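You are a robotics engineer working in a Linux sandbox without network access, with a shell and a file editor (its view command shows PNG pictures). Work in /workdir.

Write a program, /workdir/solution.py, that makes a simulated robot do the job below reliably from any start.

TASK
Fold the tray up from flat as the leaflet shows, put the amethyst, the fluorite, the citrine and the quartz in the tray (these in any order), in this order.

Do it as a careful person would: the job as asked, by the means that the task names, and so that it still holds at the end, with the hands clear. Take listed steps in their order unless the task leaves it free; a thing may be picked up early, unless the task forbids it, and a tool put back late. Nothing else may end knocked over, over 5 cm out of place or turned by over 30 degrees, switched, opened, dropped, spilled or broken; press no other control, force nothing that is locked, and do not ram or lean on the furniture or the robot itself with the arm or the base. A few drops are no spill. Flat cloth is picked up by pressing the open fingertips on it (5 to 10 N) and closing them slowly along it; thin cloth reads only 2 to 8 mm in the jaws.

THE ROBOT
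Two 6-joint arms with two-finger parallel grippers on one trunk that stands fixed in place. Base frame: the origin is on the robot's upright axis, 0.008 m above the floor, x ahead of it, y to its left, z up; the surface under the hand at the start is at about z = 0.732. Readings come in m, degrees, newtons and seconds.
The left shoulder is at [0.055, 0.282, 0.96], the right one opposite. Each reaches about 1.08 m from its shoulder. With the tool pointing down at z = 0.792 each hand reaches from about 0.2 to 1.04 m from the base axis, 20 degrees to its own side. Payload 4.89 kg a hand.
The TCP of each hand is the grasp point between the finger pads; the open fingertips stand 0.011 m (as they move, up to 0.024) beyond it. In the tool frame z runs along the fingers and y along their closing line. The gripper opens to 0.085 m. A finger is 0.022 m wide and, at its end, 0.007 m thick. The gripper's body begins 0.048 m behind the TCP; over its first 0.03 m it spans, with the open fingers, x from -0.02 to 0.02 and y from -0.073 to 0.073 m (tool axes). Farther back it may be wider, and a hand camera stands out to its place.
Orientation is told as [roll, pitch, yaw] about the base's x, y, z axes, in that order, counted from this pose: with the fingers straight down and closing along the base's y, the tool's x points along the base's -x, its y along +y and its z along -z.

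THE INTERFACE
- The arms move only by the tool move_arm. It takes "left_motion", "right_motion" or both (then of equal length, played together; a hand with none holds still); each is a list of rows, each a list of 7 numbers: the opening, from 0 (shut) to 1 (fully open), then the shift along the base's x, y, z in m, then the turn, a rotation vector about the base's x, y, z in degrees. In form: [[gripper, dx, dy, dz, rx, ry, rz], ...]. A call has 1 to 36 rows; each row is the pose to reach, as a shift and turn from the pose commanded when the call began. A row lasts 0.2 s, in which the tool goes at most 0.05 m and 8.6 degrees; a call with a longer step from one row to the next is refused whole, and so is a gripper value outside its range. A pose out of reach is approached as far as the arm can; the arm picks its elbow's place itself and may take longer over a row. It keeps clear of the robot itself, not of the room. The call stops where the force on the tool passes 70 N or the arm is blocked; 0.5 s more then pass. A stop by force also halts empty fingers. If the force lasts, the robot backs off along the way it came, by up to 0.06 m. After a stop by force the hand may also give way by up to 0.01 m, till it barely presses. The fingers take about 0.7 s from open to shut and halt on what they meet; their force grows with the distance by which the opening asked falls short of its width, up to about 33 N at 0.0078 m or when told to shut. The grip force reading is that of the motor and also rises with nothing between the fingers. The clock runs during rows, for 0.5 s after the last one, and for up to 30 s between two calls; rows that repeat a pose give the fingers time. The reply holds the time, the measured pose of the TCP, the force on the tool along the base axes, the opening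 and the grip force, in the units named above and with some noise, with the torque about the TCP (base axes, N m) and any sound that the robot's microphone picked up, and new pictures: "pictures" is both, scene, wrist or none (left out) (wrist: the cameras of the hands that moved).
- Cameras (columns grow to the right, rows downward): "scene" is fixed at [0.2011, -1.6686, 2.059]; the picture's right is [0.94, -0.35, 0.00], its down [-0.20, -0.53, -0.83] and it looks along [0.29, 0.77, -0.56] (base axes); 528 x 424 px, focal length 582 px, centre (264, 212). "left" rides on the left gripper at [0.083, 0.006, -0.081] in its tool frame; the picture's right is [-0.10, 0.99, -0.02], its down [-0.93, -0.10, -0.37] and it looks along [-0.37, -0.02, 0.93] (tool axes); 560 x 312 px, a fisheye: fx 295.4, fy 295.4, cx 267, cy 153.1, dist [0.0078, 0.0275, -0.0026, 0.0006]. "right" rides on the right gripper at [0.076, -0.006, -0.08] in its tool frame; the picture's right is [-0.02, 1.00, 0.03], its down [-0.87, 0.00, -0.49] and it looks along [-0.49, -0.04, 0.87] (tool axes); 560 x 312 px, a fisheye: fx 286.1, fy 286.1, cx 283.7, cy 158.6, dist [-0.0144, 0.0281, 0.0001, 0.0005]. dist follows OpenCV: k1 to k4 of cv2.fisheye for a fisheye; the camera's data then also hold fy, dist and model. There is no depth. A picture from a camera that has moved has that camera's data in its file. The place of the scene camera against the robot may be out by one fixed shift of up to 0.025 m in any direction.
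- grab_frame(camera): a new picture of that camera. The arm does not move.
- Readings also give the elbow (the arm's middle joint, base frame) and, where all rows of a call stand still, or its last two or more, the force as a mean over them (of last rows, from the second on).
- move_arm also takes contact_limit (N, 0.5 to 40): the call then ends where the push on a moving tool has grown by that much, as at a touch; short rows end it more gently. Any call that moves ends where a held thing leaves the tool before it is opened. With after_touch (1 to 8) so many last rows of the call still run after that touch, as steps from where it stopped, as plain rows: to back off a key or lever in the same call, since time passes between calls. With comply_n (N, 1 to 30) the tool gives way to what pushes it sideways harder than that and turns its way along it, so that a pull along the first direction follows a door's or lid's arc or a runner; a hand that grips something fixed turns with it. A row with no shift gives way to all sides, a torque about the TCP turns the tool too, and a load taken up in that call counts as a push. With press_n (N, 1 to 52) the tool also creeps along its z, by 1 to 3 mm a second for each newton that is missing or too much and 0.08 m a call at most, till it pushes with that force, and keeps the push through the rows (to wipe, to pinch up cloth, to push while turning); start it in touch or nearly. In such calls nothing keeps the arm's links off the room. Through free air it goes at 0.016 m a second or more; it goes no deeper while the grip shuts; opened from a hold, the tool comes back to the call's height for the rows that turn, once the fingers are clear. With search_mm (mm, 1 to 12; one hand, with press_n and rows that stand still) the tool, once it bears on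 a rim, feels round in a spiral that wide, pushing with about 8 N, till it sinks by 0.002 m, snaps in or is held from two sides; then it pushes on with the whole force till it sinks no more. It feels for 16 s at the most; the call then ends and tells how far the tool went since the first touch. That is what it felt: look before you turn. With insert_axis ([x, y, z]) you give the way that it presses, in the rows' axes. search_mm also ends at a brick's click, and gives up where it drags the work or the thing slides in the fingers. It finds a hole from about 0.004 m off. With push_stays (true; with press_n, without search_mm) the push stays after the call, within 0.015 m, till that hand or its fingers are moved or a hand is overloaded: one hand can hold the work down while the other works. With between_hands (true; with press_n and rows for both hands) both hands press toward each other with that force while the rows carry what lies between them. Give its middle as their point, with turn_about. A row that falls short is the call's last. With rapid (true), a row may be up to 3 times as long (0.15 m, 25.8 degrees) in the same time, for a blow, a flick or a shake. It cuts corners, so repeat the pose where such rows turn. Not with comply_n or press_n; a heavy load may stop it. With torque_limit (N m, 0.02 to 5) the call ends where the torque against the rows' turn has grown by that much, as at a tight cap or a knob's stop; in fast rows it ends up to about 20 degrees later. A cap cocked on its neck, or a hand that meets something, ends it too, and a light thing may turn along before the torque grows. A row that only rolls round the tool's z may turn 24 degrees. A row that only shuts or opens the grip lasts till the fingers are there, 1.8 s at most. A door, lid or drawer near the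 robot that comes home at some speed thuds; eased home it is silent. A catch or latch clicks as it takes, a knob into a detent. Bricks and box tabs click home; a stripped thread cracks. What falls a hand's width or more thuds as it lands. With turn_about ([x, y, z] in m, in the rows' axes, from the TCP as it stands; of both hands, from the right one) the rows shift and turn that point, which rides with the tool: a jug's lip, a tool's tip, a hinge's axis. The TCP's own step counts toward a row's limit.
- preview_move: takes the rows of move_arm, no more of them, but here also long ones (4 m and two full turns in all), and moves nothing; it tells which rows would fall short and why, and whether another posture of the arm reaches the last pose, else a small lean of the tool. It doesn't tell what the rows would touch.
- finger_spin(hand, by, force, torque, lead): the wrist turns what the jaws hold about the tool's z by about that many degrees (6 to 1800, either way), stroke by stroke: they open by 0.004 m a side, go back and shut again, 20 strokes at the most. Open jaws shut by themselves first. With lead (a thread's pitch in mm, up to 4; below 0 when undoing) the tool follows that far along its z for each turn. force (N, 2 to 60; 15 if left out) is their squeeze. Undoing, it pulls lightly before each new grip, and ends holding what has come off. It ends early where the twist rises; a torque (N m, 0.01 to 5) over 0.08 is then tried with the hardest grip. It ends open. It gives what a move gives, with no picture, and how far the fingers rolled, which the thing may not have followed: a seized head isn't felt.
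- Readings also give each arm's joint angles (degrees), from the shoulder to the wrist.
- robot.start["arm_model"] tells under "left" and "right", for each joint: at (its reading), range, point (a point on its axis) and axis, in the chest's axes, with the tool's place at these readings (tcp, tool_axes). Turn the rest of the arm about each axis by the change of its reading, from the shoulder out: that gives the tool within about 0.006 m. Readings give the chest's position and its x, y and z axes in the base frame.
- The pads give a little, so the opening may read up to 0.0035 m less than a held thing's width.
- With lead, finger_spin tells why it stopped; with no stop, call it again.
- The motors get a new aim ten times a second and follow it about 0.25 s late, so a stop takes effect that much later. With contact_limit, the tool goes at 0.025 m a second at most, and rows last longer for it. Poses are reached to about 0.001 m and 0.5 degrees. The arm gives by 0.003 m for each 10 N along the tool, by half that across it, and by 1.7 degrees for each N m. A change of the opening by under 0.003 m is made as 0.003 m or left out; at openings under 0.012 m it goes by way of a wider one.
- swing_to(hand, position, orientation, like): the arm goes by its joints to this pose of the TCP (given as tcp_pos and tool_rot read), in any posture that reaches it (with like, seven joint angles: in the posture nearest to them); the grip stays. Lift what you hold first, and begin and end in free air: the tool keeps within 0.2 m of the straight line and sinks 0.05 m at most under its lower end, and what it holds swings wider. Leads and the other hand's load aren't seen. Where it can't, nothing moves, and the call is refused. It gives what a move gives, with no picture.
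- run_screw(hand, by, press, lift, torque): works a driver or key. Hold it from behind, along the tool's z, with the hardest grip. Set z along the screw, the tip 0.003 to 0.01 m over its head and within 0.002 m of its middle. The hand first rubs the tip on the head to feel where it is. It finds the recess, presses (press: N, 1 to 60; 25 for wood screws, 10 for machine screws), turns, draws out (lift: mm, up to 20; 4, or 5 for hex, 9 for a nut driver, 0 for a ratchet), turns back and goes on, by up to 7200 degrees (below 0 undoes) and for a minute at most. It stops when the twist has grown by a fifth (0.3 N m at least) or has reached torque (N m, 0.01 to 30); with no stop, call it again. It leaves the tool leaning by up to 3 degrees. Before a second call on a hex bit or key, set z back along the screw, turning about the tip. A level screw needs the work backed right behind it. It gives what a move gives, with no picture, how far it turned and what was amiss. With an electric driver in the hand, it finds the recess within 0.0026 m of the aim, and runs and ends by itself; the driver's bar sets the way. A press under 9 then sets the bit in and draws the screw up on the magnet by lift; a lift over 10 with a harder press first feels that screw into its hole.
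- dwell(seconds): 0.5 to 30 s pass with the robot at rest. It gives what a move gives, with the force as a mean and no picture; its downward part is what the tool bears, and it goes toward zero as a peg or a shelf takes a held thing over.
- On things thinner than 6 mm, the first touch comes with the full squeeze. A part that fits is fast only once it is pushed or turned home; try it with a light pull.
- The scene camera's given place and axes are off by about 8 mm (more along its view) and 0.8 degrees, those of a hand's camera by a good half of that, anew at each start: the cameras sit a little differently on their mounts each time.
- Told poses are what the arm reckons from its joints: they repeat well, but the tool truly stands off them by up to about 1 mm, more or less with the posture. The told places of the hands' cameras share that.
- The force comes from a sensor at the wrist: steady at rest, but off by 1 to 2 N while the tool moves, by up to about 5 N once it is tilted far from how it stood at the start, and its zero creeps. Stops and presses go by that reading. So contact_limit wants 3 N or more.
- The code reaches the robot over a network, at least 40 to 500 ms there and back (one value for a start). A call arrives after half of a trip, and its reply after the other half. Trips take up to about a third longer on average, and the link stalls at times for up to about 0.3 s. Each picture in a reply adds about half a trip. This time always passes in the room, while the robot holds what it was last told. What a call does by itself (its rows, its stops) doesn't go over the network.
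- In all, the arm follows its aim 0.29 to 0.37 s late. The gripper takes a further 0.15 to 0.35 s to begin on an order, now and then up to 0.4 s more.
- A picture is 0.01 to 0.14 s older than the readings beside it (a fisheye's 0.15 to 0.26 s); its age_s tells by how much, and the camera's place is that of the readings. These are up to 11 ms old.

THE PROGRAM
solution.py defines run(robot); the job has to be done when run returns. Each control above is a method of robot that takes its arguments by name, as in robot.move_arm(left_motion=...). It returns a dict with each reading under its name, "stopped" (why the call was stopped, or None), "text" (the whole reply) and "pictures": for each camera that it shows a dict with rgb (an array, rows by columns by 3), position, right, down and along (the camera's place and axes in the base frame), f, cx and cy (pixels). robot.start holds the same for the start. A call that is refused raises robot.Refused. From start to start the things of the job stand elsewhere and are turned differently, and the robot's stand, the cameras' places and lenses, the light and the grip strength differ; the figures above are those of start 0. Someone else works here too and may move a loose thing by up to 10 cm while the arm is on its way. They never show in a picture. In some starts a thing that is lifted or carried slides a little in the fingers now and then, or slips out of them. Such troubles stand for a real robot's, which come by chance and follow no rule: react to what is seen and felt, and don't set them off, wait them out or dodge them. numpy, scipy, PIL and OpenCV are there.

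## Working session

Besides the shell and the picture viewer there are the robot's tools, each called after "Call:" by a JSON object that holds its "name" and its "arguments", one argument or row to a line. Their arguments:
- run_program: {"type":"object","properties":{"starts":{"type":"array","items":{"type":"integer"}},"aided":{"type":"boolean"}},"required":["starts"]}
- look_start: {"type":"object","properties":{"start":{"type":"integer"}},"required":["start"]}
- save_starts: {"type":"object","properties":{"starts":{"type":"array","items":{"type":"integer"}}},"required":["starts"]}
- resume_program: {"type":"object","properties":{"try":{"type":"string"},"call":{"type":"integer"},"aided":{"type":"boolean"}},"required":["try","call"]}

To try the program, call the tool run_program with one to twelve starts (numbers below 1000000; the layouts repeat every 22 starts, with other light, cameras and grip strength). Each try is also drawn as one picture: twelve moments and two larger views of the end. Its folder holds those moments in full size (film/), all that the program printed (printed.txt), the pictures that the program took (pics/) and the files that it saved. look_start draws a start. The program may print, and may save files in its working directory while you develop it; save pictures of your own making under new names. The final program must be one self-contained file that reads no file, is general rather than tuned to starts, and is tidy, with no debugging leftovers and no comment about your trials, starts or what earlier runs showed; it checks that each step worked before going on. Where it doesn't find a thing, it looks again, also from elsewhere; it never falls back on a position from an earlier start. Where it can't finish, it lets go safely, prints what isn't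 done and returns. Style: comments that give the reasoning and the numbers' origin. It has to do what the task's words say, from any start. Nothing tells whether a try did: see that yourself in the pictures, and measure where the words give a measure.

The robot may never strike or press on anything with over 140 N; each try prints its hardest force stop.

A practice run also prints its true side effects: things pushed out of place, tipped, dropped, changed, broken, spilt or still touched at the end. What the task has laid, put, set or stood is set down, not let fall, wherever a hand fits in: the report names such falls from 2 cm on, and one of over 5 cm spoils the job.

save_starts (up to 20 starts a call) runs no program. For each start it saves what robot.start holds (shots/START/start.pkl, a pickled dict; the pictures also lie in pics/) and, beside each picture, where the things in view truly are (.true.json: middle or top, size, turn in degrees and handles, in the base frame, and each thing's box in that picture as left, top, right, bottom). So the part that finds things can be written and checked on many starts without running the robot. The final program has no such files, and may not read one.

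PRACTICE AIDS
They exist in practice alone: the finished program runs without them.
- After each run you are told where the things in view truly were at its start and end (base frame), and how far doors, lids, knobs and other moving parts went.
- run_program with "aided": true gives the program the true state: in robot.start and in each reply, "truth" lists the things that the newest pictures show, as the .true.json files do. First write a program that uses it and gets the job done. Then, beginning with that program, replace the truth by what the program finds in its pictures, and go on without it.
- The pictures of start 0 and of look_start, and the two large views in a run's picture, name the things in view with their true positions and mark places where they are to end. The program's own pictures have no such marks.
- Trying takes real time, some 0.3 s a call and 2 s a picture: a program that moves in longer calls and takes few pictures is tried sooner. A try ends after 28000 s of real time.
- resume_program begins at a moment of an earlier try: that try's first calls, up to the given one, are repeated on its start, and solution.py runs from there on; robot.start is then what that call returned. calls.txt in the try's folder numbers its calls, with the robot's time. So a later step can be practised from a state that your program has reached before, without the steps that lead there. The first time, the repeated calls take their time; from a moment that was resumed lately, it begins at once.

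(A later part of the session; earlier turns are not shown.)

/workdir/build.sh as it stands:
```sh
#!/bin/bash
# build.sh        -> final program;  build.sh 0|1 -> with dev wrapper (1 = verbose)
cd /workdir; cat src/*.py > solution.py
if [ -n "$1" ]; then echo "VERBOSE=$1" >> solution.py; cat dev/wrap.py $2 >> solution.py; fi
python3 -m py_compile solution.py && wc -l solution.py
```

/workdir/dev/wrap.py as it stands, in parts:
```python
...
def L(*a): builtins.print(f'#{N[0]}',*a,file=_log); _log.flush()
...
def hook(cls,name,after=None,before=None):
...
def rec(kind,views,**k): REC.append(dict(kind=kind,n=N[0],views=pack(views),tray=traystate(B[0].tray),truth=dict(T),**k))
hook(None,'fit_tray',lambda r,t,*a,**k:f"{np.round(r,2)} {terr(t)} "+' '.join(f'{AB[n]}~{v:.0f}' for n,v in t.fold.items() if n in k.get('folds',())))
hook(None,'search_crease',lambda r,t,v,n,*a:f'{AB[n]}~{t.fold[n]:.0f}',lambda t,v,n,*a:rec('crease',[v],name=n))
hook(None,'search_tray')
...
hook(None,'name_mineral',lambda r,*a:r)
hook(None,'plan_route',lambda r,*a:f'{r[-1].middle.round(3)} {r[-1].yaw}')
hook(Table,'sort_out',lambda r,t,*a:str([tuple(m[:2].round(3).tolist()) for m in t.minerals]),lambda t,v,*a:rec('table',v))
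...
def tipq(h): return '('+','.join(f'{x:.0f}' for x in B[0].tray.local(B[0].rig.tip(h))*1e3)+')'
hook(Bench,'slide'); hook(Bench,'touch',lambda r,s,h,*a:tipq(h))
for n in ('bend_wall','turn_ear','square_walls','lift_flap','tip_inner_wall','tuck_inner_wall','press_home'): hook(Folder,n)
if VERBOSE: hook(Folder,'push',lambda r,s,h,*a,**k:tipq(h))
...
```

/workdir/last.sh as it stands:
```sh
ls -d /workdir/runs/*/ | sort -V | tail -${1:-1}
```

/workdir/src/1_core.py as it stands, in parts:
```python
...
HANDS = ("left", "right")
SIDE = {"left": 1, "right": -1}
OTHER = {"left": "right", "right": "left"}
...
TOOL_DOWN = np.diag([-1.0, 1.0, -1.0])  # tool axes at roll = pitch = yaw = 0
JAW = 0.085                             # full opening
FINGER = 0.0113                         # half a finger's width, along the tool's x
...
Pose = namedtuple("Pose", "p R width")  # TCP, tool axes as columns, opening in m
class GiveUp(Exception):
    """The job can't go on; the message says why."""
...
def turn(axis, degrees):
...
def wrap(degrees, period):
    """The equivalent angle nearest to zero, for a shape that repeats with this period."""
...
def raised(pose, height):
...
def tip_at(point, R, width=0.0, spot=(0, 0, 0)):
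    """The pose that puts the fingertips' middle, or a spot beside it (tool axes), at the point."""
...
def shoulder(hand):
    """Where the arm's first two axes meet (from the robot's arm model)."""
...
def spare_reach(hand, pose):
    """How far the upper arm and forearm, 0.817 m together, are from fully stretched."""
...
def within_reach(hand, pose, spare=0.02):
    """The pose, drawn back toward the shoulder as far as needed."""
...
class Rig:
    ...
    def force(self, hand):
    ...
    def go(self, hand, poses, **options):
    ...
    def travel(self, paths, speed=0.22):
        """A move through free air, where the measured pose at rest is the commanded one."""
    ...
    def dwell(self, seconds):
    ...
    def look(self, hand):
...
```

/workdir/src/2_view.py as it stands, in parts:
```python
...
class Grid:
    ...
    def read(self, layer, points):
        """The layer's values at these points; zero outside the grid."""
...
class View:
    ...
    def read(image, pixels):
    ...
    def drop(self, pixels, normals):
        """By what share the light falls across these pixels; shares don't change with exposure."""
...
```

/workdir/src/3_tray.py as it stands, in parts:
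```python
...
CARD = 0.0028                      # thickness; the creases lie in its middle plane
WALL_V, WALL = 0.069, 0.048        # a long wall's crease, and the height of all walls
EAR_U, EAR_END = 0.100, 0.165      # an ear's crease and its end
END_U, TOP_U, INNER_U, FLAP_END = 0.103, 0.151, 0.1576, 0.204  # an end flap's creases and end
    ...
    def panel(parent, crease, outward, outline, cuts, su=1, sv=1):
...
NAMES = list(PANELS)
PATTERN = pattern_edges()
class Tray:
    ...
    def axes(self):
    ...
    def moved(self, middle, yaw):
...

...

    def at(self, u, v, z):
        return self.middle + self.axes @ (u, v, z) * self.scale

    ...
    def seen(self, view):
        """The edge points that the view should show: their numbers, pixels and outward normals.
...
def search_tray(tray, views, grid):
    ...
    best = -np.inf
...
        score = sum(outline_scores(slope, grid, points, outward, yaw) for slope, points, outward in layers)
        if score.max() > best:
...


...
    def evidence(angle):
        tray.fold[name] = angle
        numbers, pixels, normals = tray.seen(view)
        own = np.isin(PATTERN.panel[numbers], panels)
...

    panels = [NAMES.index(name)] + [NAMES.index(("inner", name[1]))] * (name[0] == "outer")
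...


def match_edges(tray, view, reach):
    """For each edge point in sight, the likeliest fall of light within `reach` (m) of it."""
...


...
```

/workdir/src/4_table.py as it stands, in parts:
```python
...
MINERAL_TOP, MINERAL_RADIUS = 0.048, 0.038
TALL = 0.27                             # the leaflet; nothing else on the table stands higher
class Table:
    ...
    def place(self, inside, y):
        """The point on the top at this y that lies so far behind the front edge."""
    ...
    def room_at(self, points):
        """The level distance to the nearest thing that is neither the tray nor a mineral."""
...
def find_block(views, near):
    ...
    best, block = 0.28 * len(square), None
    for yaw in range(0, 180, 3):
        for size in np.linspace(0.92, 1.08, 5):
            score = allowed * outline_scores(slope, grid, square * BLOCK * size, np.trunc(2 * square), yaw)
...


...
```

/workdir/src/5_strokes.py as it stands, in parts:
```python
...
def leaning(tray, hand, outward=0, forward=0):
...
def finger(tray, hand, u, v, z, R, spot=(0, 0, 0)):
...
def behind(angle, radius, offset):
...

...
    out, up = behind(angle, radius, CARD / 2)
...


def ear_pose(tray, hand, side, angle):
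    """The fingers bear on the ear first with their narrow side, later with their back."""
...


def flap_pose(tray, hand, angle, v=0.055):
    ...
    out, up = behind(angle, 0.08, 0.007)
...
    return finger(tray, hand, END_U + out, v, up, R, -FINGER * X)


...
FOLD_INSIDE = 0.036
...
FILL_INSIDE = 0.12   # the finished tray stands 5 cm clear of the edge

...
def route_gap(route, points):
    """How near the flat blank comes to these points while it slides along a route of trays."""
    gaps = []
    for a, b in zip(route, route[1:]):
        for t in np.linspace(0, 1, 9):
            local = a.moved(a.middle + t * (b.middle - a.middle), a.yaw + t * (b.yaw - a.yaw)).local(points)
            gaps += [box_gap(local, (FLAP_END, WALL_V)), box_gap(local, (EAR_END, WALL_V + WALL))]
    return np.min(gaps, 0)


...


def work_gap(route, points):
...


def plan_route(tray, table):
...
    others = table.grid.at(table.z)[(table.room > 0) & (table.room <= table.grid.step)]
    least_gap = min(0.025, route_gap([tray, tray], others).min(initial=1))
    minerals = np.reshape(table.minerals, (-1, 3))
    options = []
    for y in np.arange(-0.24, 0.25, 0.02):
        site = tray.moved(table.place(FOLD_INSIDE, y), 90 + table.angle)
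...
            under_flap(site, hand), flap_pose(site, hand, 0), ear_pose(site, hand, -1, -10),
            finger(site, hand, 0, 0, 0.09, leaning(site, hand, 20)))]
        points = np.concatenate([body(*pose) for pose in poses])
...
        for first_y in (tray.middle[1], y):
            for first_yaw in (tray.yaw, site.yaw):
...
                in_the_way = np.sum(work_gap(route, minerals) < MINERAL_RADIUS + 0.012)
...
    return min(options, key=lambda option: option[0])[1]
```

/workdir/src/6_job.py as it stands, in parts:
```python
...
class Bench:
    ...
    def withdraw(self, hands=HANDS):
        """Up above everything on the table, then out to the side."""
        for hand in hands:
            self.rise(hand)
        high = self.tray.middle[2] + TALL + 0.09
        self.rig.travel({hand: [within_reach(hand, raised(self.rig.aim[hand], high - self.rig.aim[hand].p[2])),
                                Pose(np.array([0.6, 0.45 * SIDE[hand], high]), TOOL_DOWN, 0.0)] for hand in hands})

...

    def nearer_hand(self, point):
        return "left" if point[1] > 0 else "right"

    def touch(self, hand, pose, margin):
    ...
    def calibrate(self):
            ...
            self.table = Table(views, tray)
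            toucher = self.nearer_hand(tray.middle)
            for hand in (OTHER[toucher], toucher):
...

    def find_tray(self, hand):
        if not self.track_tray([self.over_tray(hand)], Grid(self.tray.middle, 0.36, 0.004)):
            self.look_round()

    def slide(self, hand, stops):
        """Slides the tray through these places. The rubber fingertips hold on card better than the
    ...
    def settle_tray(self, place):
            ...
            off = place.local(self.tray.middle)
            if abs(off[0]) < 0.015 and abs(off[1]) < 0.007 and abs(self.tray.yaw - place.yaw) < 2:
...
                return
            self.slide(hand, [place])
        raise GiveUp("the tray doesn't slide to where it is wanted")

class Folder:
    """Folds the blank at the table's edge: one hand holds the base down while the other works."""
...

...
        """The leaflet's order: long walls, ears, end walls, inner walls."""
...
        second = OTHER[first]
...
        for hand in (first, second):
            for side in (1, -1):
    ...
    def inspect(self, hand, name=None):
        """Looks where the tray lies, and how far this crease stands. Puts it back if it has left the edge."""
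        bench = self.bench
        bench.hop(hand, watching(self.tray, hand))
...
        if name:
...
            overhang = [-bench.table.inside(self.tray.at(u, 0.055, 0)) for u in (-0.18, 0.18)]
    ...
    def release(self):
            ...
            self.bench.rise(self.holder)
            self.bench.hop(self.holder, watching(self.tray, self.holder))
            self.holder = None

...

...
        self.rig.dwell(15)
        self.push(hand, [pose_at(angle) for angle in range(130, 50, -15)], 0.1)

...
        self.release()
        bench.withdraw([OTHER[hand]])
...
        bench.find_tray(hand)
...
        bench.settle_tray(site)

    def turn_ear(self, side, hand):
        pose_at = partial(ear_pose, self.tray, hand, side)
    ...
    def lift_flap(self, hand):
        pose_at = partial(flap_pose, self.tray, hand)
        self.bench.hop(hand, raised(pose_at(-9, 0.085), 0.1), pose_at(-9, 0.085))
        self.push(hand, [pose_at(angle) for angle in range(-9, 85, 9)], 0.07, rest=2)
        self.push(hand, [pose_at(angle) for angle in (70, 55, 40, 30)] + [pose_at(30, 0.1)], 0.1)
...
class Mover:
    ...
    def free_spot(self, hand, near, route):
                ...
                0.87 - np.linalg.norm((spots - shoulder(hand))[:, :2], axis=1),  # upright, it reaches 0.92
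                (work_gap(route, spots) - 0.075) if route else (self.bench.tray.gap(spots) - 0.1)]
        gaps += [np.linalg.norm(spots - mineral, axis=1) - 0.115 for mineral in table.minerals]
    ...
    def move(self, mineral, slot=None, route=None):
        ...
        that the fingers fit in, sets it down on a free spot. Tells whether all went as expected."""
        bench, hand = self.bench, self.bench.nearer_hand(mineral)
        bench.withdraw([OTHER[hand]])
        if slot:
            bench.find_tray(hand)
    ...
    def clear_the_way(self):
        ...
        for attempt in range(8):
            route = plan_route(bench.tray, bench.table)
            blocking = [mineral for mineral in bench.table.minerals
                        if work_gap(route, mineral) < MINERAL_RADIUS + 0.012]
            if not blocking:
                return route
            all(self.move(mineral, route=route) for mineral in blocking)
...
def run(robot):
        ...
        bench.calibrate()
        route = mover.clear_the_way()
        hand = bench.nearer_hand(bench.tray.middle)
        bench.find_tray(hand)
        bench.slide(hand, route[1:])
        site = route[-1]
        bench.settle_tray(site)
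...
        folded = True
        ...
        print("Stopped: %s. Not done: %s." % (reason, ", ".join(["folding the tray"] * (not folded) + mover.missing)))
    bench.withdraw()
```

```bash
cd /workdir && python3 - <<'E'
def cut(s,a,b,new=''):
    i=s.index(a); j=s.index(b,i); return s[:i]+new+s[j:]
s=open('src/5_strokes.py').read()
s=cut(s,'def behind_back_wall','def ear_pose','''def wall_pose(tray, hand, angle, radius=0.036):
    """The fingertips' corner under the front wall. Lower than 45 degrees, the wrist would meet the trunk."""
    out, up = behind(angle, radius, CARD / 2)
    R = leaning(tray, hand, 10, np.interp(angle, (40, 130), (45, 25)))
    return finger(tray, hand, 0.01, WALL_V + out, CARD / 2 + up, R, -FINGER * X)


''')
s=s.replace("R = turn(Z, -20 * SIDE[hand]) @ leaning(tray, hand, 0, 62)","R = leaning(tray, hand, 10, 45)")
s=s.replace("FILL_INSIDE = 0.12 ","TURN_INSIDE = 0.062  # here both sliding fingers are on the table however the blank is turned\nFILL_INSIDE = 0.12 ")
s=cut(s,'def work_gap','def plan_route','''def site_gap(site, points):
    """How near these points come to the blank as it is turned round, or to the low hands at its ends."""
    local = site.local(points)
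    from_pivot = np.hypot(local[..., 0], local[..., 1] + TURN_INSIDE - FOLD_INSIDE)
    return np.minimum(from_pivot - np.hypot(FLAP_END, WALL_V), box_gap(local, (0.33, 0.045)))


def work_gap(route, points):
    return np.minimum(route_gap(route, points), site_gap(route[-1], points))


''')
s=s[:s.index('def plan_route')]+'''def plan_route(tray, table):
    """Chooses a place along the table's edge and the way there: clear of other things, near the
    middle between the arms, and with few minerals to set aside."""
    others = table.grid.at(table.z)[(table.room > 0) & (table.room <= table.grid.step)]
    least_gap = min(0.025, route_gap([tray, tray], others).min(initial=1))
    minerals = np.reshape(table.minerals, (-1, 3))
    options = []
    for y in np.arange(-0.24, 0.25, 0.02):
        site = tray.moved(table.place(FOLD_INSIDE, y), 90 + table.angle)
        poses = [(hand, pose) for hand in HANDS for pose in (
            under_flap(site, hand), flap_pose(site, hand, 0), ear_pose(site, hand, -1, -10),
            finger(site, hand, 0, 0, 0.09, leaning(site, hand, 20)))]
        points = np.concatenate([body(*pose) for pose in poses])
        shortfalls = [0.02 - min(spare_reach(*pose) for pose in poses),
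                      0.02 - site_gap(site, others).min(initial=1),
                      (0.06 - table.room_at(points[points[:, 2] < table.z + TALL]).min()) / 4]
        for first_y in (tray.middle[1], y):
            for first_yaw in (tray.yaw, site.yaw):
                route = [tray.moved(tray.middle, tray.yaw), tray.moved(table.place(TURN_INSIDE, first_y), first_yaw), site]
                short = np.maximum([*shortfalls, least_gap - route_gap(route, others).min(initial=1)], 0).sum()
                in_the_way = np.sum(work_gap(route, minerals) < MINERAL_RADIUS + 0.012)
                options.append((500 * short + in_the_way + 30 * y ** 2 + abs(y - tray.middle[1]), route))
    return min(options, key=lambda option: option[0])[1]
'''
open('src/5_strokes.py','w').write(s)

s=open('src/3_tray.py').read()
s=s.replace('''    def at(self, u, v, z):''','''    def swap_ends(self):
        """The same tray, told from the other side."""
        self.yaw -= 180
        self.fold = {"base": 0.0} | {(kind, *signs): self.fold[(kind, *(-s for s in signs))]
                                     for kind, *signs in NAMES[1:]}

    def at(self, u, v, z):''')
s=s.replace("    for yaw in range(0, 180, 3):\n        score = sum(","    for yaw in tray.yaw + np.arange(-90, 90, 3):\n        score = sum(")
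s=cut(s,'def search_crease','def match_edges','''def search_crease(tray, view, name):
    """Sets a crease to the angle at which the cut edges of its panel show best, or flat if they
    don't show along half their length."""
    def evidence(angle):
        tray.fold[name] = angle
        numbers, pixels, normals = tray.seen(view)
        own = np.isin(PATTERN.panel[numbers], panels)
        drops = np.max([view.drop(pixels[own] + s * normals[own], normals[own]) for s in (-2, 0, 2)], 0)
        return np.sum(np.clip(drops, 0, 0.2) - 0.1)

    panels = [NAMES.index(name)] + [NAMES.index(("inner", name[1]))] * (name[0] == "outer")
    total, angle = max((evidence(angle), angle) for angle in np.arange(0, 106, 1.5))
    tray.fold[name] = angle if total > 0 else 0.0


''')
open('src/3_tray.py','w').write(s)

s=open('src/6_job.py').read()
s=cut(s,'    def fold(self, first):','        for hand in (first, second):','''    def fold(self):
        """The leaflet's order: long walls, ears, end walls, inner walls."""
        first = self.bench.nearer_hand(self.site.middle)
        second = OTHER[first]
        self.crease(first, ("wall", 1), self.bend_wall, 76)
        self.turn_round(first)
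        self.crease(first, ("wall", 1), self.bend_wall, 76)
''')
s=s.replace('''        views = [self.rig.look(hand)]
        if name:
            search_crease(self.tray, views, name, np.arange(-20 if name[0] == "ear" else 0, 106, 1.5))
        if bench.track_tray(views):''','''        view = self.rig.look(hand)
        if name:
            search_crease(self.tray, view, name)
        if bench.track_tray([view]):''')
s=cut(s,'    def lift_back_wall','    def turn_ear','''    def bend_wall(self, hand):
        """Bends the overhanging long wall up and over; any farther would bend its ears back."""
        pose_at = partial(wall_pose, self.tray, hand)
        self.bench.hop(hand, raised(pose_at(-15, 0.07), 0.1), pose_at(-15, 0.07))
        self.push(hand, [pose_at(angle) for angle in range(-36, 155, 10)], 0.035)
        self.rig.dwell(15)
        self.push(hand, [pose_at(angle) for angle in range(130, 50, -15)], 0.1)

    def turn_round(self, hand):
        """No finger gets under a wall that lies on the table, so the other one is brought to the
        edge, in two quarter turns."""
        bench, site = self.bench, self.site
        pivot = site.at(0, FOLD_INSIDE - TURN_INSIDE, 0)
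        self.release()
        bench.withdraw([OTHER[hand]])
        bench.slide(hand, [site.moved(pivot, site.yaw), site.moved(pivot, site.yaw + 90)])
        self.tray.swap_ends()
        bench.find_tray(hand)
        bench.slide(hand, [site.moved(pivot, site.yaw - 20), site])
        bench.settle_tray(site)

''')
s=s.replace("pose_at(-6, 0.09)","pose_at(-9, 0.085)").replace("range(-6, 85, 10)","range(-9, 85, 9)")
s=s.replace("route, worker = plan_route","route = plan_route").replace("return route, worker","return route").replace("route, worker = mover","route = mover").replace("        bench.withdraw()\n        Folder(bench, site).fold(worker)","        Folder(bench, site).fold()")
s=s.replace('''abs(self.tray.yaw - place.yaw) < 2:
                return
''','''abs(self.tray.yaw - place.yaw) < 2:
                self.hop(hand, watching(self.tray, hand))
                return
''')
open('src/6_job.py','w').write(s)
s=open('dev/wrap.py').read()
s=s.replace("'lift_back_wall','bend_back_wall','bend_front_wall'","'bend_wall'").replace("rec('crease',v,name=n)","rec('crease',[v],name=n)").replace("f'{r[0][-1].middle.round(3)} {r[0][-1].yaw} {r[1]}'","f'{r[-1].middle.round(3)} {r[-1].yaw}'")
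open('dev/wrap.py','w').write(s)
E
./build.sh 1
```

```text
1406 solution.py
```

Call:
{"name": "run_program", "arguments": {
  "starts": [110],
  "aided": true
}}

```text
start 110: the program ran to its end; ended at 205 s after 95 calls; force stops 0; side effects: mn tray hangs over the edge; picture: runs/029_start110/film.png
truly, at the start (base frame, m): tray middle [0.842, 0.044, 0.733], turned -106.0 degrees; amethyst middle [0.997, 0.379, 0.753], turned 118.0 degrees; tray inside top [0.846, 0.042, 0.735], turned -106.0 degrees; fluorite middle [0.695, 0.186, 0.754], turned 96.0 degrees; citrine middle [0.824, -0.307, 0.754], turned 114.0 degrees; quartz middle [0.724, -0.272, 0.752], turned 90.0 degrees; tray right inner wall middle [0.791, -0.131, 0.733], turned to 0.0 degrees (shut 90.0, open 0.0); tray right wall top middle [0.799, -0.105, 0.733], turned to 0.0 degrees (shut 90.0, open 0.0); tray right front ear middle [0.718, -0.056, 0.733], turned to 0.0 degrees (shut 90.0, open 0.0); tray right outer wall middle [0.807, -0.079, 0.733], turned to 0.0 degrees (shut 90.0, open 0.0); mounted finch middle [0.915, -0.512, 0.809], turned -148.0 degrees; tray left front ear middle [0.79, 0.194, 0.733], turned to 0.0 degrees (shut 90.0, open 0.0); tray right back ear middle [0.894, -0.107, 0.733], turned to 0.0 degrees (shut 90.0, open 0.0); tray front wall middle [0.752, 0.069, 0.733], turned to 0.0 degrees (shut 90.0, open 0.0)
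truly, at the end (base frame, m): tray middle [0.622, 0.021, 0.733], turned -93.0 degrees; amethyst middle [0.997, 0.379, 0.753], turned 118.0 degrees; tray inside top [0.626, 0.02, 0.735], turned -93.0 degrees; fluorite middle [0.748, 0.336, 0.754], turned 180.0 degrees; citrine middle [0.824, -0.307, 0.754], turned 114.0 degrees; quartz middle [0.724, -0.272, 0.752], turned 90.0 degrees; tray left inner wall middle [0.63, 0.202, 0.734], turned to -0.0 degrees (shut 90.0, open 0.0)
truly, parts that move: tray right inner wall turns from 90 (shut) to 0 (open) degrees: 0 at the start, 0 to 0 on the way, -0 at the end; tray right wall top turns from 90 (shut) to 0 (open) degrees: 0 at the start, 0 to 0 on the way, -0 at the end; tray right front ear turns from 90 (shut) to 0 (open) degrees: 0 at the start, 0 to 0 on the way, 0 at the end; tray right outer wall turns from 90 (shut) to 0 (open) degrees: 0 at the start, 0 to 0.1 on the way, 0.1 at the end; tray left front ear turns from 90 (shut) to 0 (open) degrees: 0 at the start, 0 to 0 on the way, 0 at the end; tray right back ear turns from 90 (shut) to 0 (open) degrees: 0 at the start, 0 to 0 on the way, 0 at the end; tray front wall turns from 90 (shut) to 0 (open) degrees: 0 at the start, 0 to 0.1 on the way, 0.1 at the end; tray left outer wall turns from 90 (shut) to 0 (open) degrees: 0 at the start, 0 to 0.1 on the way, 0.1 at the end
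Stopped: the tray doesn't slide to where it is wanted. Not done: folding the tray, amethyst, fluorite, citrine, quartz.
```

```bash
cd /workdir && sed -n '/slide/,$p' $(./last.sh)/log.txt | cut -c1-200
```

```text
#57 t121 slide  L-1,-0,-0/85 R0,0,-0/0 | tray=(635,29,733,-97,0)
#60 t125 fit_tray [1.] err -1.9,-0.3,-0.0;-0.4  L0,0,-0/0 R0,0,0/0 | 
#65 t138 slide  L-0,1,-0/85 R0,0,-0/0 | tray=(623,22,733,-93,0)
#67 t141 fit_tray [1.] err -1.4,0.2,-0.0;0.1  L0,0,-0/0 R0,-0,0/0 | 
#72 t154 slide  L-1,0,0/85 R0,0,0/0 | 
#74 t156 fit_tray [1.] err -0.9,0.0,-0.0;0.3  L-0,-0,-0/0 R0,0,-0/0 | 
#79 t169 slide  L-0,0,0/85 R-0,0,-0/0 | 
#81 t171 fit_tray [1.] err -1.2,0.1,-0.0;0.3  L-0,0,-0/0 R-0,0,-0/0 | 
#86 t184 slide  L-0,1,-1/85 R-0,-0,-0/0 | 
#88 t187 fit_tray [1.] err -1.5,-0.6,-0.0;0.4  L0,0,-0/0 R-0,-0,-0/0 | 
#93 t200 slide  L-1,0,-0/85 R-0,0,-0/0 | 
```

```bash
cd /workdir && cat > dev/x1.py <<'E'
def _run(robot):
    b=Bench(robot); rig=b.rig; h='left'; tray=b.tray
    def upd():
        t=T['tray']; tray.middle=np.array([*t['centre'][:2],0.7317]); tray.yaw=t['yaw']%180
    def rep(tag):
        L(tag,rig.last[h+'_tool_rot'],np.round(rig.force(h),1),rig.last[h+'_moment'],T['tray']['centre'],T['tray']['yaw'])
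    def trial(u,v,yaw,N,dx,da,spin=15):
        upd(); R=turn(Z,yaw)@leaning(tray,h); first=tip_at(tray.at(u,v,0.007),R,JAW)
        rig.travel({h:[raised(first,0.05),first]}); rig.look(h)
        rig.go(h,[rig.aim[h]],rest=6,press_n=N,push_stays=True); rep(f'--- u{u} N{N} dx{dx} da{da}')
        g=tray.local(rig.aim[h].p)
        for k in (1,2):
            S=[tray.moved(tray.middle+X*dx*t,tray.yaw+da*t) for t in (k/2-0.25,k/2)]
            rig.go(h,[Pose(s.at(*g),turn(Z,yaw)@leaning(s,h),JAW) for s in S],speed=0.04,spin=spin,press_n=N,push_stays=True); rep('')
        b.rise(h,0.05); rep('up')
    trial(0,0,0,12,0.08,0); trial(0,0,0,12,0,-20); trial(0,0,0,4,0,20); trial(0.127,0,90,12,0,-20); trial(0.127,0,90,6,0,20); trial(0.18,0,90,12,0,-20)
E
./build.sh 0 dev/x1.py
```

```text
1422 solution.py
```

Call:
{"name": "resume_program", "arguments": {
  "try": "029_start110",
  "call": 87,
  "aided": true
}}

```text
start 110: the program ran to its end; ended at 245 s after 38 calls; force stops 0; side effects: none; picture: runs/030_start110/film.png
truly, at the start (base frame, m): tray middle [0.842, 0.044, 0.733], turned -106.0 degrees; amethyst middle [0.997, 0.379, 0.753], turned 118.0 degrees; tray inside top [0.846, 0.042, 0.735], turned -106.0 degrees; fluorite middle [0.695, 0.186, 0.754], turned 96.0 degrees; citrine middle [0.824, -0.307, 0.754], turned 114.0 degrees; quartz middle [0.724, -0.272, 0.752], turned 90.0 degrees; tray right inner wall middle [0.791, -0.131, 0.733], turned to 0.0 degrees (shut 90.0, open 0.0); tray right wall top middle [0.799, -0.105, 0.733], turned to 0.0 degrees (shut 90.0, open 0.0); tray right front ear middle [0.718, -0.056, 0.733], turned to 0.0 degrees (shut 90.0, open 0.0); tray right outer wall middle [0.807, -0.079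, 0.733], turned to 0.0 degrees (shut 90.0, open 0.0); mounted finch middle [0.915, -0.512, 0.809], turned -148.0 degrees; tray left front ear middle [0.79, 0.194, 0.733], turned to 0.0 degrees (shut 90.0, open 0.0); tray right back ear middle [0.894, -0.107, 0.733], turned to 0.0 degrees (shut 90.0, open 0.0); tray front wall middle [0.752, 0.069, 0.733], turned to 0.0 degrees (shut 90.0, open 0.0)
truly, at the end (base frame, m): tray middle [0.701, 0.021, 0.734], turned -110.0 degrees; amethyst middle [0.997, 0.379, 0.753], turned 118.0 degrees; tray inside top [0.705, 0.02, 0.735], turned -110.0 degrees; fluorite middle [0.748, 0.336, 0.754], turned 180.0 degrees; citrine middle [0.824, -0.307, 0.754], turned 114.0 degrees; quartz middle [0.724, -0.272, 0.752], turned 90.0 degrees; tray left inner wall middle [0.765, 0.192, 0.734], turned to 0.1 degrees (shut 90.0, open 0.0); tray left wall top middle [0.755, 0.167, 0.734], turned to -0.1 degrees (shut 90.0, open 0.0); tray left outer wall middle [0.746, 0.141, 0.734], turned to -0.0 degrees (shut 90.0, open 0.0); tray left back ear middle [0.833, 0.112, 0.734], turned to 0.0 degrees (shut 90.0, open 0.0); tray left front ear middle [0.661, 0.176, 0.734], turned to 0.0 degrees (shut 90.0, open 0.0); tray back wall middle [0.789, -0.011, 0.734], turned to 0.0 degrees (shut 90.0, open 0.0); tray front wall middle [0.614, 0.054, 0.734], turned to 0.1 degrees (shut 90.0, open 0.0); tray right outer wall middle [0.657, -0.098, 0.734], turned to 0.0 degrees (shut 90.0, open 0.0); tray right back ear middle [0.742, -0.133, 0.734], turned to 0.0 degrees (shut 90.0, open 0.0); tray right front ear middle [0.57, -0.069, 0.734], turned to 0.0 degrees (shut 90.0, open 0.0)
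truly, parts that move: tray right inner wall turns from 90 (shut) to 0 (open) degrees: 0 at the start, 0 to 0 on the way, -0 at the end; tray right wall top turns from 90 (shut) to 0 (open) degrees: 0 at the start, 0 to 0 on the way, -0 at the end; tray right front ear turns from 90 (shut) to 0 (open) degrees: 0 at the start, 0 to 0 on the way, 0 at the end; tray right outer wall turns from 90 (shut) to 0 (open) degrees: 0 at the start, 0 to 0.1 on the way, 0 at the end; tray left front ear turns from 90 (shut) to 0 (open) degrees: 0 at the start, 0 to 0 on the way, 0 at the end; tray right back ear turns from 90 (shut) to 0 (open) degrees: 0 at the start, 0 to 0 on the way, 0 at the end; tray front wall turns from 90 (shut) to 0 (open) degrees: 0 at the start, 0 to 0.1 on the way, 0.1 at the end; tray left outer wall turns from 90 (shut) to 0 (open) degrees: 0 at the start, 0 to 0.1 on the way, -0 at the end
```

```bash
cd /workdir && cut -c1-200 $(./last.sh)/log.txt
```

```text
#3 --- u0 N12 dx0.08 da0 [0.0, -0.1, -3.0] [-2.9  1.8 10.6] [0.0, 0.04, 0.01] [0.622, 0.021, 0.733] -93.0
#4  [0.0, 0.0, -2.9] [-5.2  0.7  9.6] [-0.15, -0.1, -0.04] [0.66, 0.02, 0.733] -93.0
#5  [0.0, 0.0, -2.9] [-4.3  0.7 10.1] [-0.07, 0.06, 0.0] [0.699, 0.02, 0.733] -93.0
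#6    >> stopped in row 3 (left hand): the held thing left the tool; the commanded pose is now the measured one
#7 up [0.0, 0.0, -2.9] [-0.1  0.3 -0.5] [-0.04, -0.03, -0.02] [0.699, 0.02, 0.733] -93.0
#10 --- u0 N12 dx0 da-20 [0.0, -0.2, -3.0] [-1.8  1.1 10.1] [-0.01, -0.05, 0.0] [0.699, 0.02, 0.733] -93.0
#11  [-0.2, 0.0, -12.2] [ 0.4 -0.5  9.8] [-0.14, -0.06, 0.31] [0.699, 0.02, 0.733] -93.0
#12  [0.0, -0.1, -23.0] [ 1.2 -1.9 11.6] [-0.23, 0.07, 0.3] [0.699, 0.02, 0.733] -93.0
#13    >> stopped in row 3 (left hand): the held thing left the tool; the commanded pose is now the measured one
#14 up [0.3, -0.2, -22.8] [-0.3  0.  -0.9] [-0.02, -0.03, -0.03] [0.698, 0.021, 0.733] -93.0
#17 --- u0 N4 dx0 da20 [-0.1, 0.0, -3.2] [-0.9  0.7  2.6] [0.04, -0.02, 0.03] [0.698, 0.021, 0.733] -93.0
#18  [0.0, -0.1, 6.8] [-0.7  0.8  4.3] [-0.01, 0.0, -0.12] [0.698, 0.02, 0.733] -93.0
#19  [0.0, 0.0, 17.2] [1.1 0.8 3.8] [0.02, 0.03, -0.14] [0.695, 0.02, 0.733] -92.0
#20 up [-0.1, 0.1, 17.3] [-0.3  0.1 -0.2] [-0.01, -0.02, -0.03] [0.695, 0.02, 0.733] -92.0
#23 --- u0.127 N12 dx0 da-20 [0.0, -0.1, 87.8] [-3.   1.2 10.3] [-0.03, 0.14, -0.01] [0.695, 0.02, 0.734] -92.0
#24  [0.4, 0.2, 78.5] [-5.2 -0.1 12.9] [0.02, 0.31, 0.18] [0.698, 0.02, 0.734] -99.0
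#25  [0.1, 0.0, 67.8] [-4.6  0.5  9.5] [0.05, 0.27, 0.08] [0.703, 0.021, 0.734] -107.0
#26 up [-0.4, 0.0, 67.5] [-0.4  0.4 -0.6] [-0.05, 0.0, -0.03] [0.703, 0.021, 0.734] -107.0
#29 --- u0.127 N6 dx0 da20 [0.0, 0.0, 73.0] [-1.7  0.5  4.7] [0.02, 0.06, -0.01] [0.703, 0.021, 0.733] -107.0
#30  [-0.5, 0.0, 82.8] [ 2.6 -1.1  6. ] [-0.02, -0.04, -0.08] [0.702, 0.02, 0.733] -101.0
#31  [-0.1, 0.2, 93.3] [ 2.4 -0.6  6.3] [0.01, -0.18, -0.11] [0.697, 0.021, 0.734] -94.0
#32 up [0.3, 0.0, 93.3] [-0.5  0.2 -0.6] [-0.03, -0.08, -0.03] [0.696, 0.021, 0.734] -94.0
#35 --- u0.18 N12 dx0 da-20 [0.1, 0.1, 86.2] [-1.3  0.1  9.9] [-0.03, 0.03, -0.01] [0.696, 0.021, 0.734] -94.0
#36  [0.6, -0.1, 76.2] [-4.7  0.4 10.6] [0.0, 0.36, 0.05] [0.697, 0.021, 0.734] -102.0
#37  [0.0, -0.1, 65.9] [-4.6  1.2 10.7] [0.1, 0.19, 0.03] [0.701, 0.021, 0.734] -110.0
#38 up [-0.5, 0.0, 65.7] [-0.5  0.1 -0.6] [0.0, -0.04, -0.01] [0.701, 0.021, 0.734] -110.0
```

```bash
cd /workdir
python3 - <<'E'
def cut(s,a,b,new=''):
    i=s.index(a); j=s.index(b,i); return s[:i]+new+s[j:]
s=open('src/5_strokes.py').read()
s=s.replace("TURN_INSIDE = 0.062  # here both sliding fingers are on the table however the blank is turned","TURN_INSIDE = 0.08   # the flat blank is squared up here, as it wanders while it turns")
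s=s.replace('''    from_pivot = np.hypot(local[..., 0], local[..., 1] + TURN_INSIDE - FOLD_INSIDE)
    return np.minimum(from_pivot - np.hypot(FLAP_END, WALL_V), box_gap(local, (0.33, 0.045)))''','''    return np.minimum(box_gap(local, 0) - np.hypot(FLAP_END, WALL_V), box_gap(local, (0.32, 0.035)))''')
s=s[:s.index("        for first_y in")]+'''        for first_y in (tray.middle[1], y):
            pivot = table.place(TURN_INSIDE, first_y)
            route = [tray.moved(tray.middle, tray.yaw), tray.moved(pivot, tray.yaw), tray.moved(pivot, site.yaw), site]
            short = np.maximum([*shortfalls, least_gap - route_gap(route, others).min(initial=1)], 0).sum()
            options.append((500 * short + np.sum(in_the_way(route, minerals)) + 30 * y ** 2 + abs(y - tray.middle[1]),
                            route))
    return min(options, key=lambda option: option[0])[1]
'''
s=s.replace('''def plan_route''','''def in_the_way(route, minerals):
    return work_gap(route, minerals) < MINERAL_RADIUS + 0.02


def plan_route''')
s=s.replace('''    gaps = []
    for a, b in zip(route, route[1:]):
        for t in np.linspace(0, 1, 9):
            local = a.moved(a.middle + t * (b.middle - a.middle), a.yaw + t * (b.yaw - a.yaw)).local(points)
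            gaps += [box_gap(local, (FLAP_END, WALL_V)), box_gap(local, (EAR_END, WALL_V + WALL))]
    return np.min(gaps, 0)''','''    return np.min([box_gap(step.local(points), half) for a, b in zip(route, route[1:]) for step in a.steps_to(b)
                   for half in ((FLAP_END, WALL_V), (EAR_END, WALL_V + WALL))], 0)''')
open('src/5_strokes.py','w').write(s)
s=open('src/3_tray.py').read()
s=s.replace('''    def swap_ends(self):
        """The same tray, told from the other side."""
        self.yaw -= 180
''','''    def steps_to(self, goal):
        """The tray on its way to the goal, every 2 cm or 8 degrees."""
        shift, turned = goal.middle - self.middle, goal.yaw - self.yaw
        count = int(max(np.linalg.norm(shift) / 0.02, abs(turned) / 8)) + 2
        return [self.moved(self.middle + t * shift, self.yaw + t * turned) for t in np.linspace(0, 1, count)]

    def swap_ends(self):
        """After a half turn: the same tray, told so that U points to the left again."""
        self.yaw %= 180
''')
open('src/3_tray.py','w').write(s)
s=open('src/6_job.py').read()
s=cut(s,'    def slide(self, hand, stops):','class Folder','''    def slide_blank(self, goal, end=0):
        """Slides the flat blank under the open fingertips: rubber holds on card better than card
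        does on the table. They shift it by its base, but turn it only by pulling an end round."""
        def pose_on(tray):
            return tip_at(tray.at(end * (END_U + TOP_U) / 2, -0.012, 0.008), turn(Z, 90 * end) @ leaning(tray, "left"), JAW)

        rig, first = self.rig, pose_on(self.tray)
        hand = self.free_hand(first.p)
        self.hop(hand, raised(first, 0.05))
        if not rig.go(hand, [within_reach(hand, first)], speed=0.025, contact_limit=8):
            rig.go(hand, [rig.aim[hand]], rest=6, press_n=12, push_stays=True)
            self.lead_tray(hand, goal, speed=0.05, spin=20, press_n=12)
        self.rise(hand)

    def shift_by_wall(self, goal):
        """Moves the tray over the table by a long wall that stands, pinched from above."""
        rig, tray = self.rig, self.tray
        side = 1 if tray.fold["wall", 1] > 60 else -1
        hand = self.free_hand(tray.middle)
        out, up = behind(tray.fold["wall", side], 0.022, 0)
        R = (turn(tray.U, side * (tray.fold["wall", side] - 90))
             @ turn(Z, -90 if goal.yaw > tray.yaw else 90) @ leaning(tray, hand))
        wide, shut = (tip_at(tray.at(0, side * (WALL_V + out), up), R, width) for width in (0.03, 0.0))
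        self.hop(hand, raised(wide, 0.045))
        if not rig.go(hand, [wide], speed=0.025, contact_limit=5):
            rig.go(hand, [shut], speed=0.005, rest=4)
            self.lead_tray(hand, goal, speed=0.06, spin=30)
            rig.go(hand, [rig.aim[hand]._replace(width=wide.width)], rest=4)
        self.rise(hand)

    def lead_tray(self, hand, goal, **options):
        """Moves the hand as if it were fixed to the tray, till the tray lies at the goal."""
        tray, pose = self.tray, self.rig.aim[hand]
        self.rig.go(hand, [Pose(step.at(*tray.local(pose.p)), step.axes @ tray.axes.T @ pose.R, pose.width)
                           for step in tray.steps_to(goal)], rest=2, **options)
        tray.middle, tray.yaw = goal.middle.copy(), goal.yaw
        if not 0 <= tray.yaw < 180:
            tray.swap_ends()

    def settle_tray(self, place, within=0.007):
        """Brings the tray to this place, looking again after each move."""
        for _ in range(10):
            self.find_tray()
            tray = self.tray
            off, askew = np.linalg.norm(place.local(tray.middle) * (0.5, 1, 0)), place.yaw - tray.yaw
            if off < within and abs(askew) < 2.5:
                return
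            if max(tray.fold["wall", 1], tray.fold["wall", -1]) > 60:
                self.shift_by_wall(place)
            elif off > 0.025 or abs(askew) < 2.5:
                self.slide_blank(tray.moved(place.middle, tray.yaw))
            else:  # by the end that lies farther from the edge; the blank follows by four fifths
                self.slide_blank(tray.moved(tray.middle, tray.yaw + np.clip(1.25 * askew + np.sign(askew), -50, 50)),
                                 np.sign(askew))
        raise GiveUp("the tray doesn't slide to where it is wanted")


''')
s=s.replace('''    def find_tray(self, hand):
        if not self.track_tray([self.over_tray(hand)],''','''    def find_tray(self, hand=None):
        if not self.track_tray([self.over_tray(hand or self.free_hand(self.tray.middle))],''')
s=s.replace('''    def nearer_hand(self, point):
        return "left" if point[1] > 0 else "right"
''','''    def free_hand(self, point):
        """The hand for this place, with the other one out of its way. Near the middle, either will do."""
        hand = min(HANDS, key=lambda h: np.linalg.norm(point - shoulder(h)) + 0.05 * np.linalg.norm(point - self.rig.aim[h].p))
        self.withdraw([OTHER[hand]])
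        return hand
''')
s=s.replace('''        for hand in hands:
            self.rise(hand)
        high = self.tray.middle[2] + TALL + 0.09
        self.rig.travel({hand: [within_reach(hand, raised(self.rig.aim[hand], high - self.rig.aim[hand].p[2])),
                                Pose(np.array([0.6, 0.45 * SIDE[hand], high]), TOOL_DOWN, 0.0)] for hand in hands})''','''        high, paths = self.tray.middle[2] + TALL + 0.09, {}
        for hand in hands:
            self.rise(hand)
            pose, rest = self.rig.aim[hand], Pose(np.array([0.6, 0.45 * SIDE[hand], high]), TOOL_DOWN, 0.0)
            if np.linalg.norm(pose.p - rest.p) > 0.03:
                paths[hand] = [within_reach(hand, raised(pose, high - pose.p[2])), rest]
        if paths:
            self.rig.travel(paths)''')
s=s.replace("toucher = self.nearer_hand(tray.middle)","toucher = self.free_hand(tray.middle)")
s=s.replace("first = self.bench.nearer_hand(self.site.middle)","first = self.bench.free_hand(self.site.middle)")
s=s.replace("        self.turn_round(first)\n","        self.turn_round()\n")
s=cut(s,'    def turn_round','    def turn_ear','''    def turn_round(self):
        """No finger gets under a wall that lies on the table, so the other one is brought to the edge."""
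        self.release()
        self.bench.shift_by_wall(self.site.moved(self.site.middle, self.site.yaw + 180))
        self.bench.settle_tray(self.site)

''')
s=s.replace('''        bench = self.bench
        bench.hop(hand, watching(self.tray, hand))
''','''        bench = self.bench
        if not self.holder:
            bench.hop(OTHER[hand], finger(self.tray, OTHER[hand], 0.2, 0, 0.15, leaning(self.tray, OTHER[hand], 20)))
        bench.hop(hand, watching(self.tray, hand))
''')
s=s.replace('''            self.bench.hop(self.holder, watching(self.tray, self.holder))
''','')
s=s.replace('''        bench, hand = self.bench, self.bench.nearer_hand(mineral)
        bench.withdraw([OTHER[hand]])
''','''        bench, hand = self.bench, self.bench.free_hand(mineral)
''')
s=s.replace('''        hand = bench.nearer_hand(bench.tray.middle)
        bench.find_tray(hand)
        bench.slide(hand, route[1:])
        site = route[-1]
''','''        squared, site = route[-2:]
        bench.settle_tray(squared, within=0.025)
''')
s=s.replace('''[mineral for mineral in bench.table.minerals
                        if work_gap(route, mineral) < MINERAL_RADIUS + 0.012]''','''[mineral for mineral in bench.table.minerals if in_the_way(route, mineral)]''')
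s=s.replace("(work_gap(route, spots) - 0.075)","(work_gap(route, spots) - 0.085)")
open('src/6_job.py','w').write(s)
s=open('dev/wrap.py').read()
s=s.replace("hook(Bench,'slide');","hook(Bench,'slide_blank'); hook(Bench,'shift_by_wall');")
open('dev/wrap.py','w').write(s)
E
grep -n "def inspect" -A22 src/6_job.py
```

```text
231:    def inspect(self, hand, name=None):
232-        """Looks where the tray lies, and how far this crease stands. Puts it back if it has left the edge."""
233-        bench = self.bench
234-        if not self.holder:
235-            bench.hop(OTHER[hand], finger(self.tray, OTHER[hand], 0.2, 0, 0.15, leaning(self.tray, OTHER[hand], 20)))
236-        bench.hop(hand, watching(self.tray, hand))
237-        view = self.rig.look(hand)
238-        if name:
239-            search_crease(self.tray, view, name)
240-        if bench.track_tray([view]):
241-            overhang = [-bench.table.inside(self.tray.at(u, 0.055, 0)) for u in (-0.18, 0.18)]
242-            if min(overhang) > 0.004 and bench.table.inside(self.tray.middle) > 0.02:
243-                return True
244-        self.release()
245-        bench.settle_tray(self.site)
246-        return False
247-
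248-    def hold(self, hand):
249-        """Presses the base down: hard against the push on the back wall, and later lightly, more
250-        upright and in the middle, to stay clear of the end that stands."""
251-        u, lean, force = (0.045, 33, 40) if self.tray.fold["wall", 1] < 60 else (0.01, 20, 25)
252-        for _ in range(4):
253-            if self.holder == hand:
```

```bash
cd /workdir && ls && cat build.sh && wc -l src/*.py
```

```text
__pycache__
build.sh
dev
last.sh
mont.py
pics
runs
shots
solution.py
src
start0
tmp
#!/bin/bash
# build.sh        -> final program;  build.sh 0|1 -> with dev wrapper (1 = verbose)
cd /workdir; cat src/*.py > solution.py
if [ -n "$1" ]; then echo "VERBOSE=$1" >> solution.py; cat dev/wrap.py $2 >> solution.py; fi
python3 -m py_compile solution.py && wc -l solution.py
  184 src/1_core.py
  122 src/2_view.py
  261 src/3_tray.py
  135 src/4_table.py
  140 src/5_strokes.py
  519 src/6_job.py
 1361 total
```

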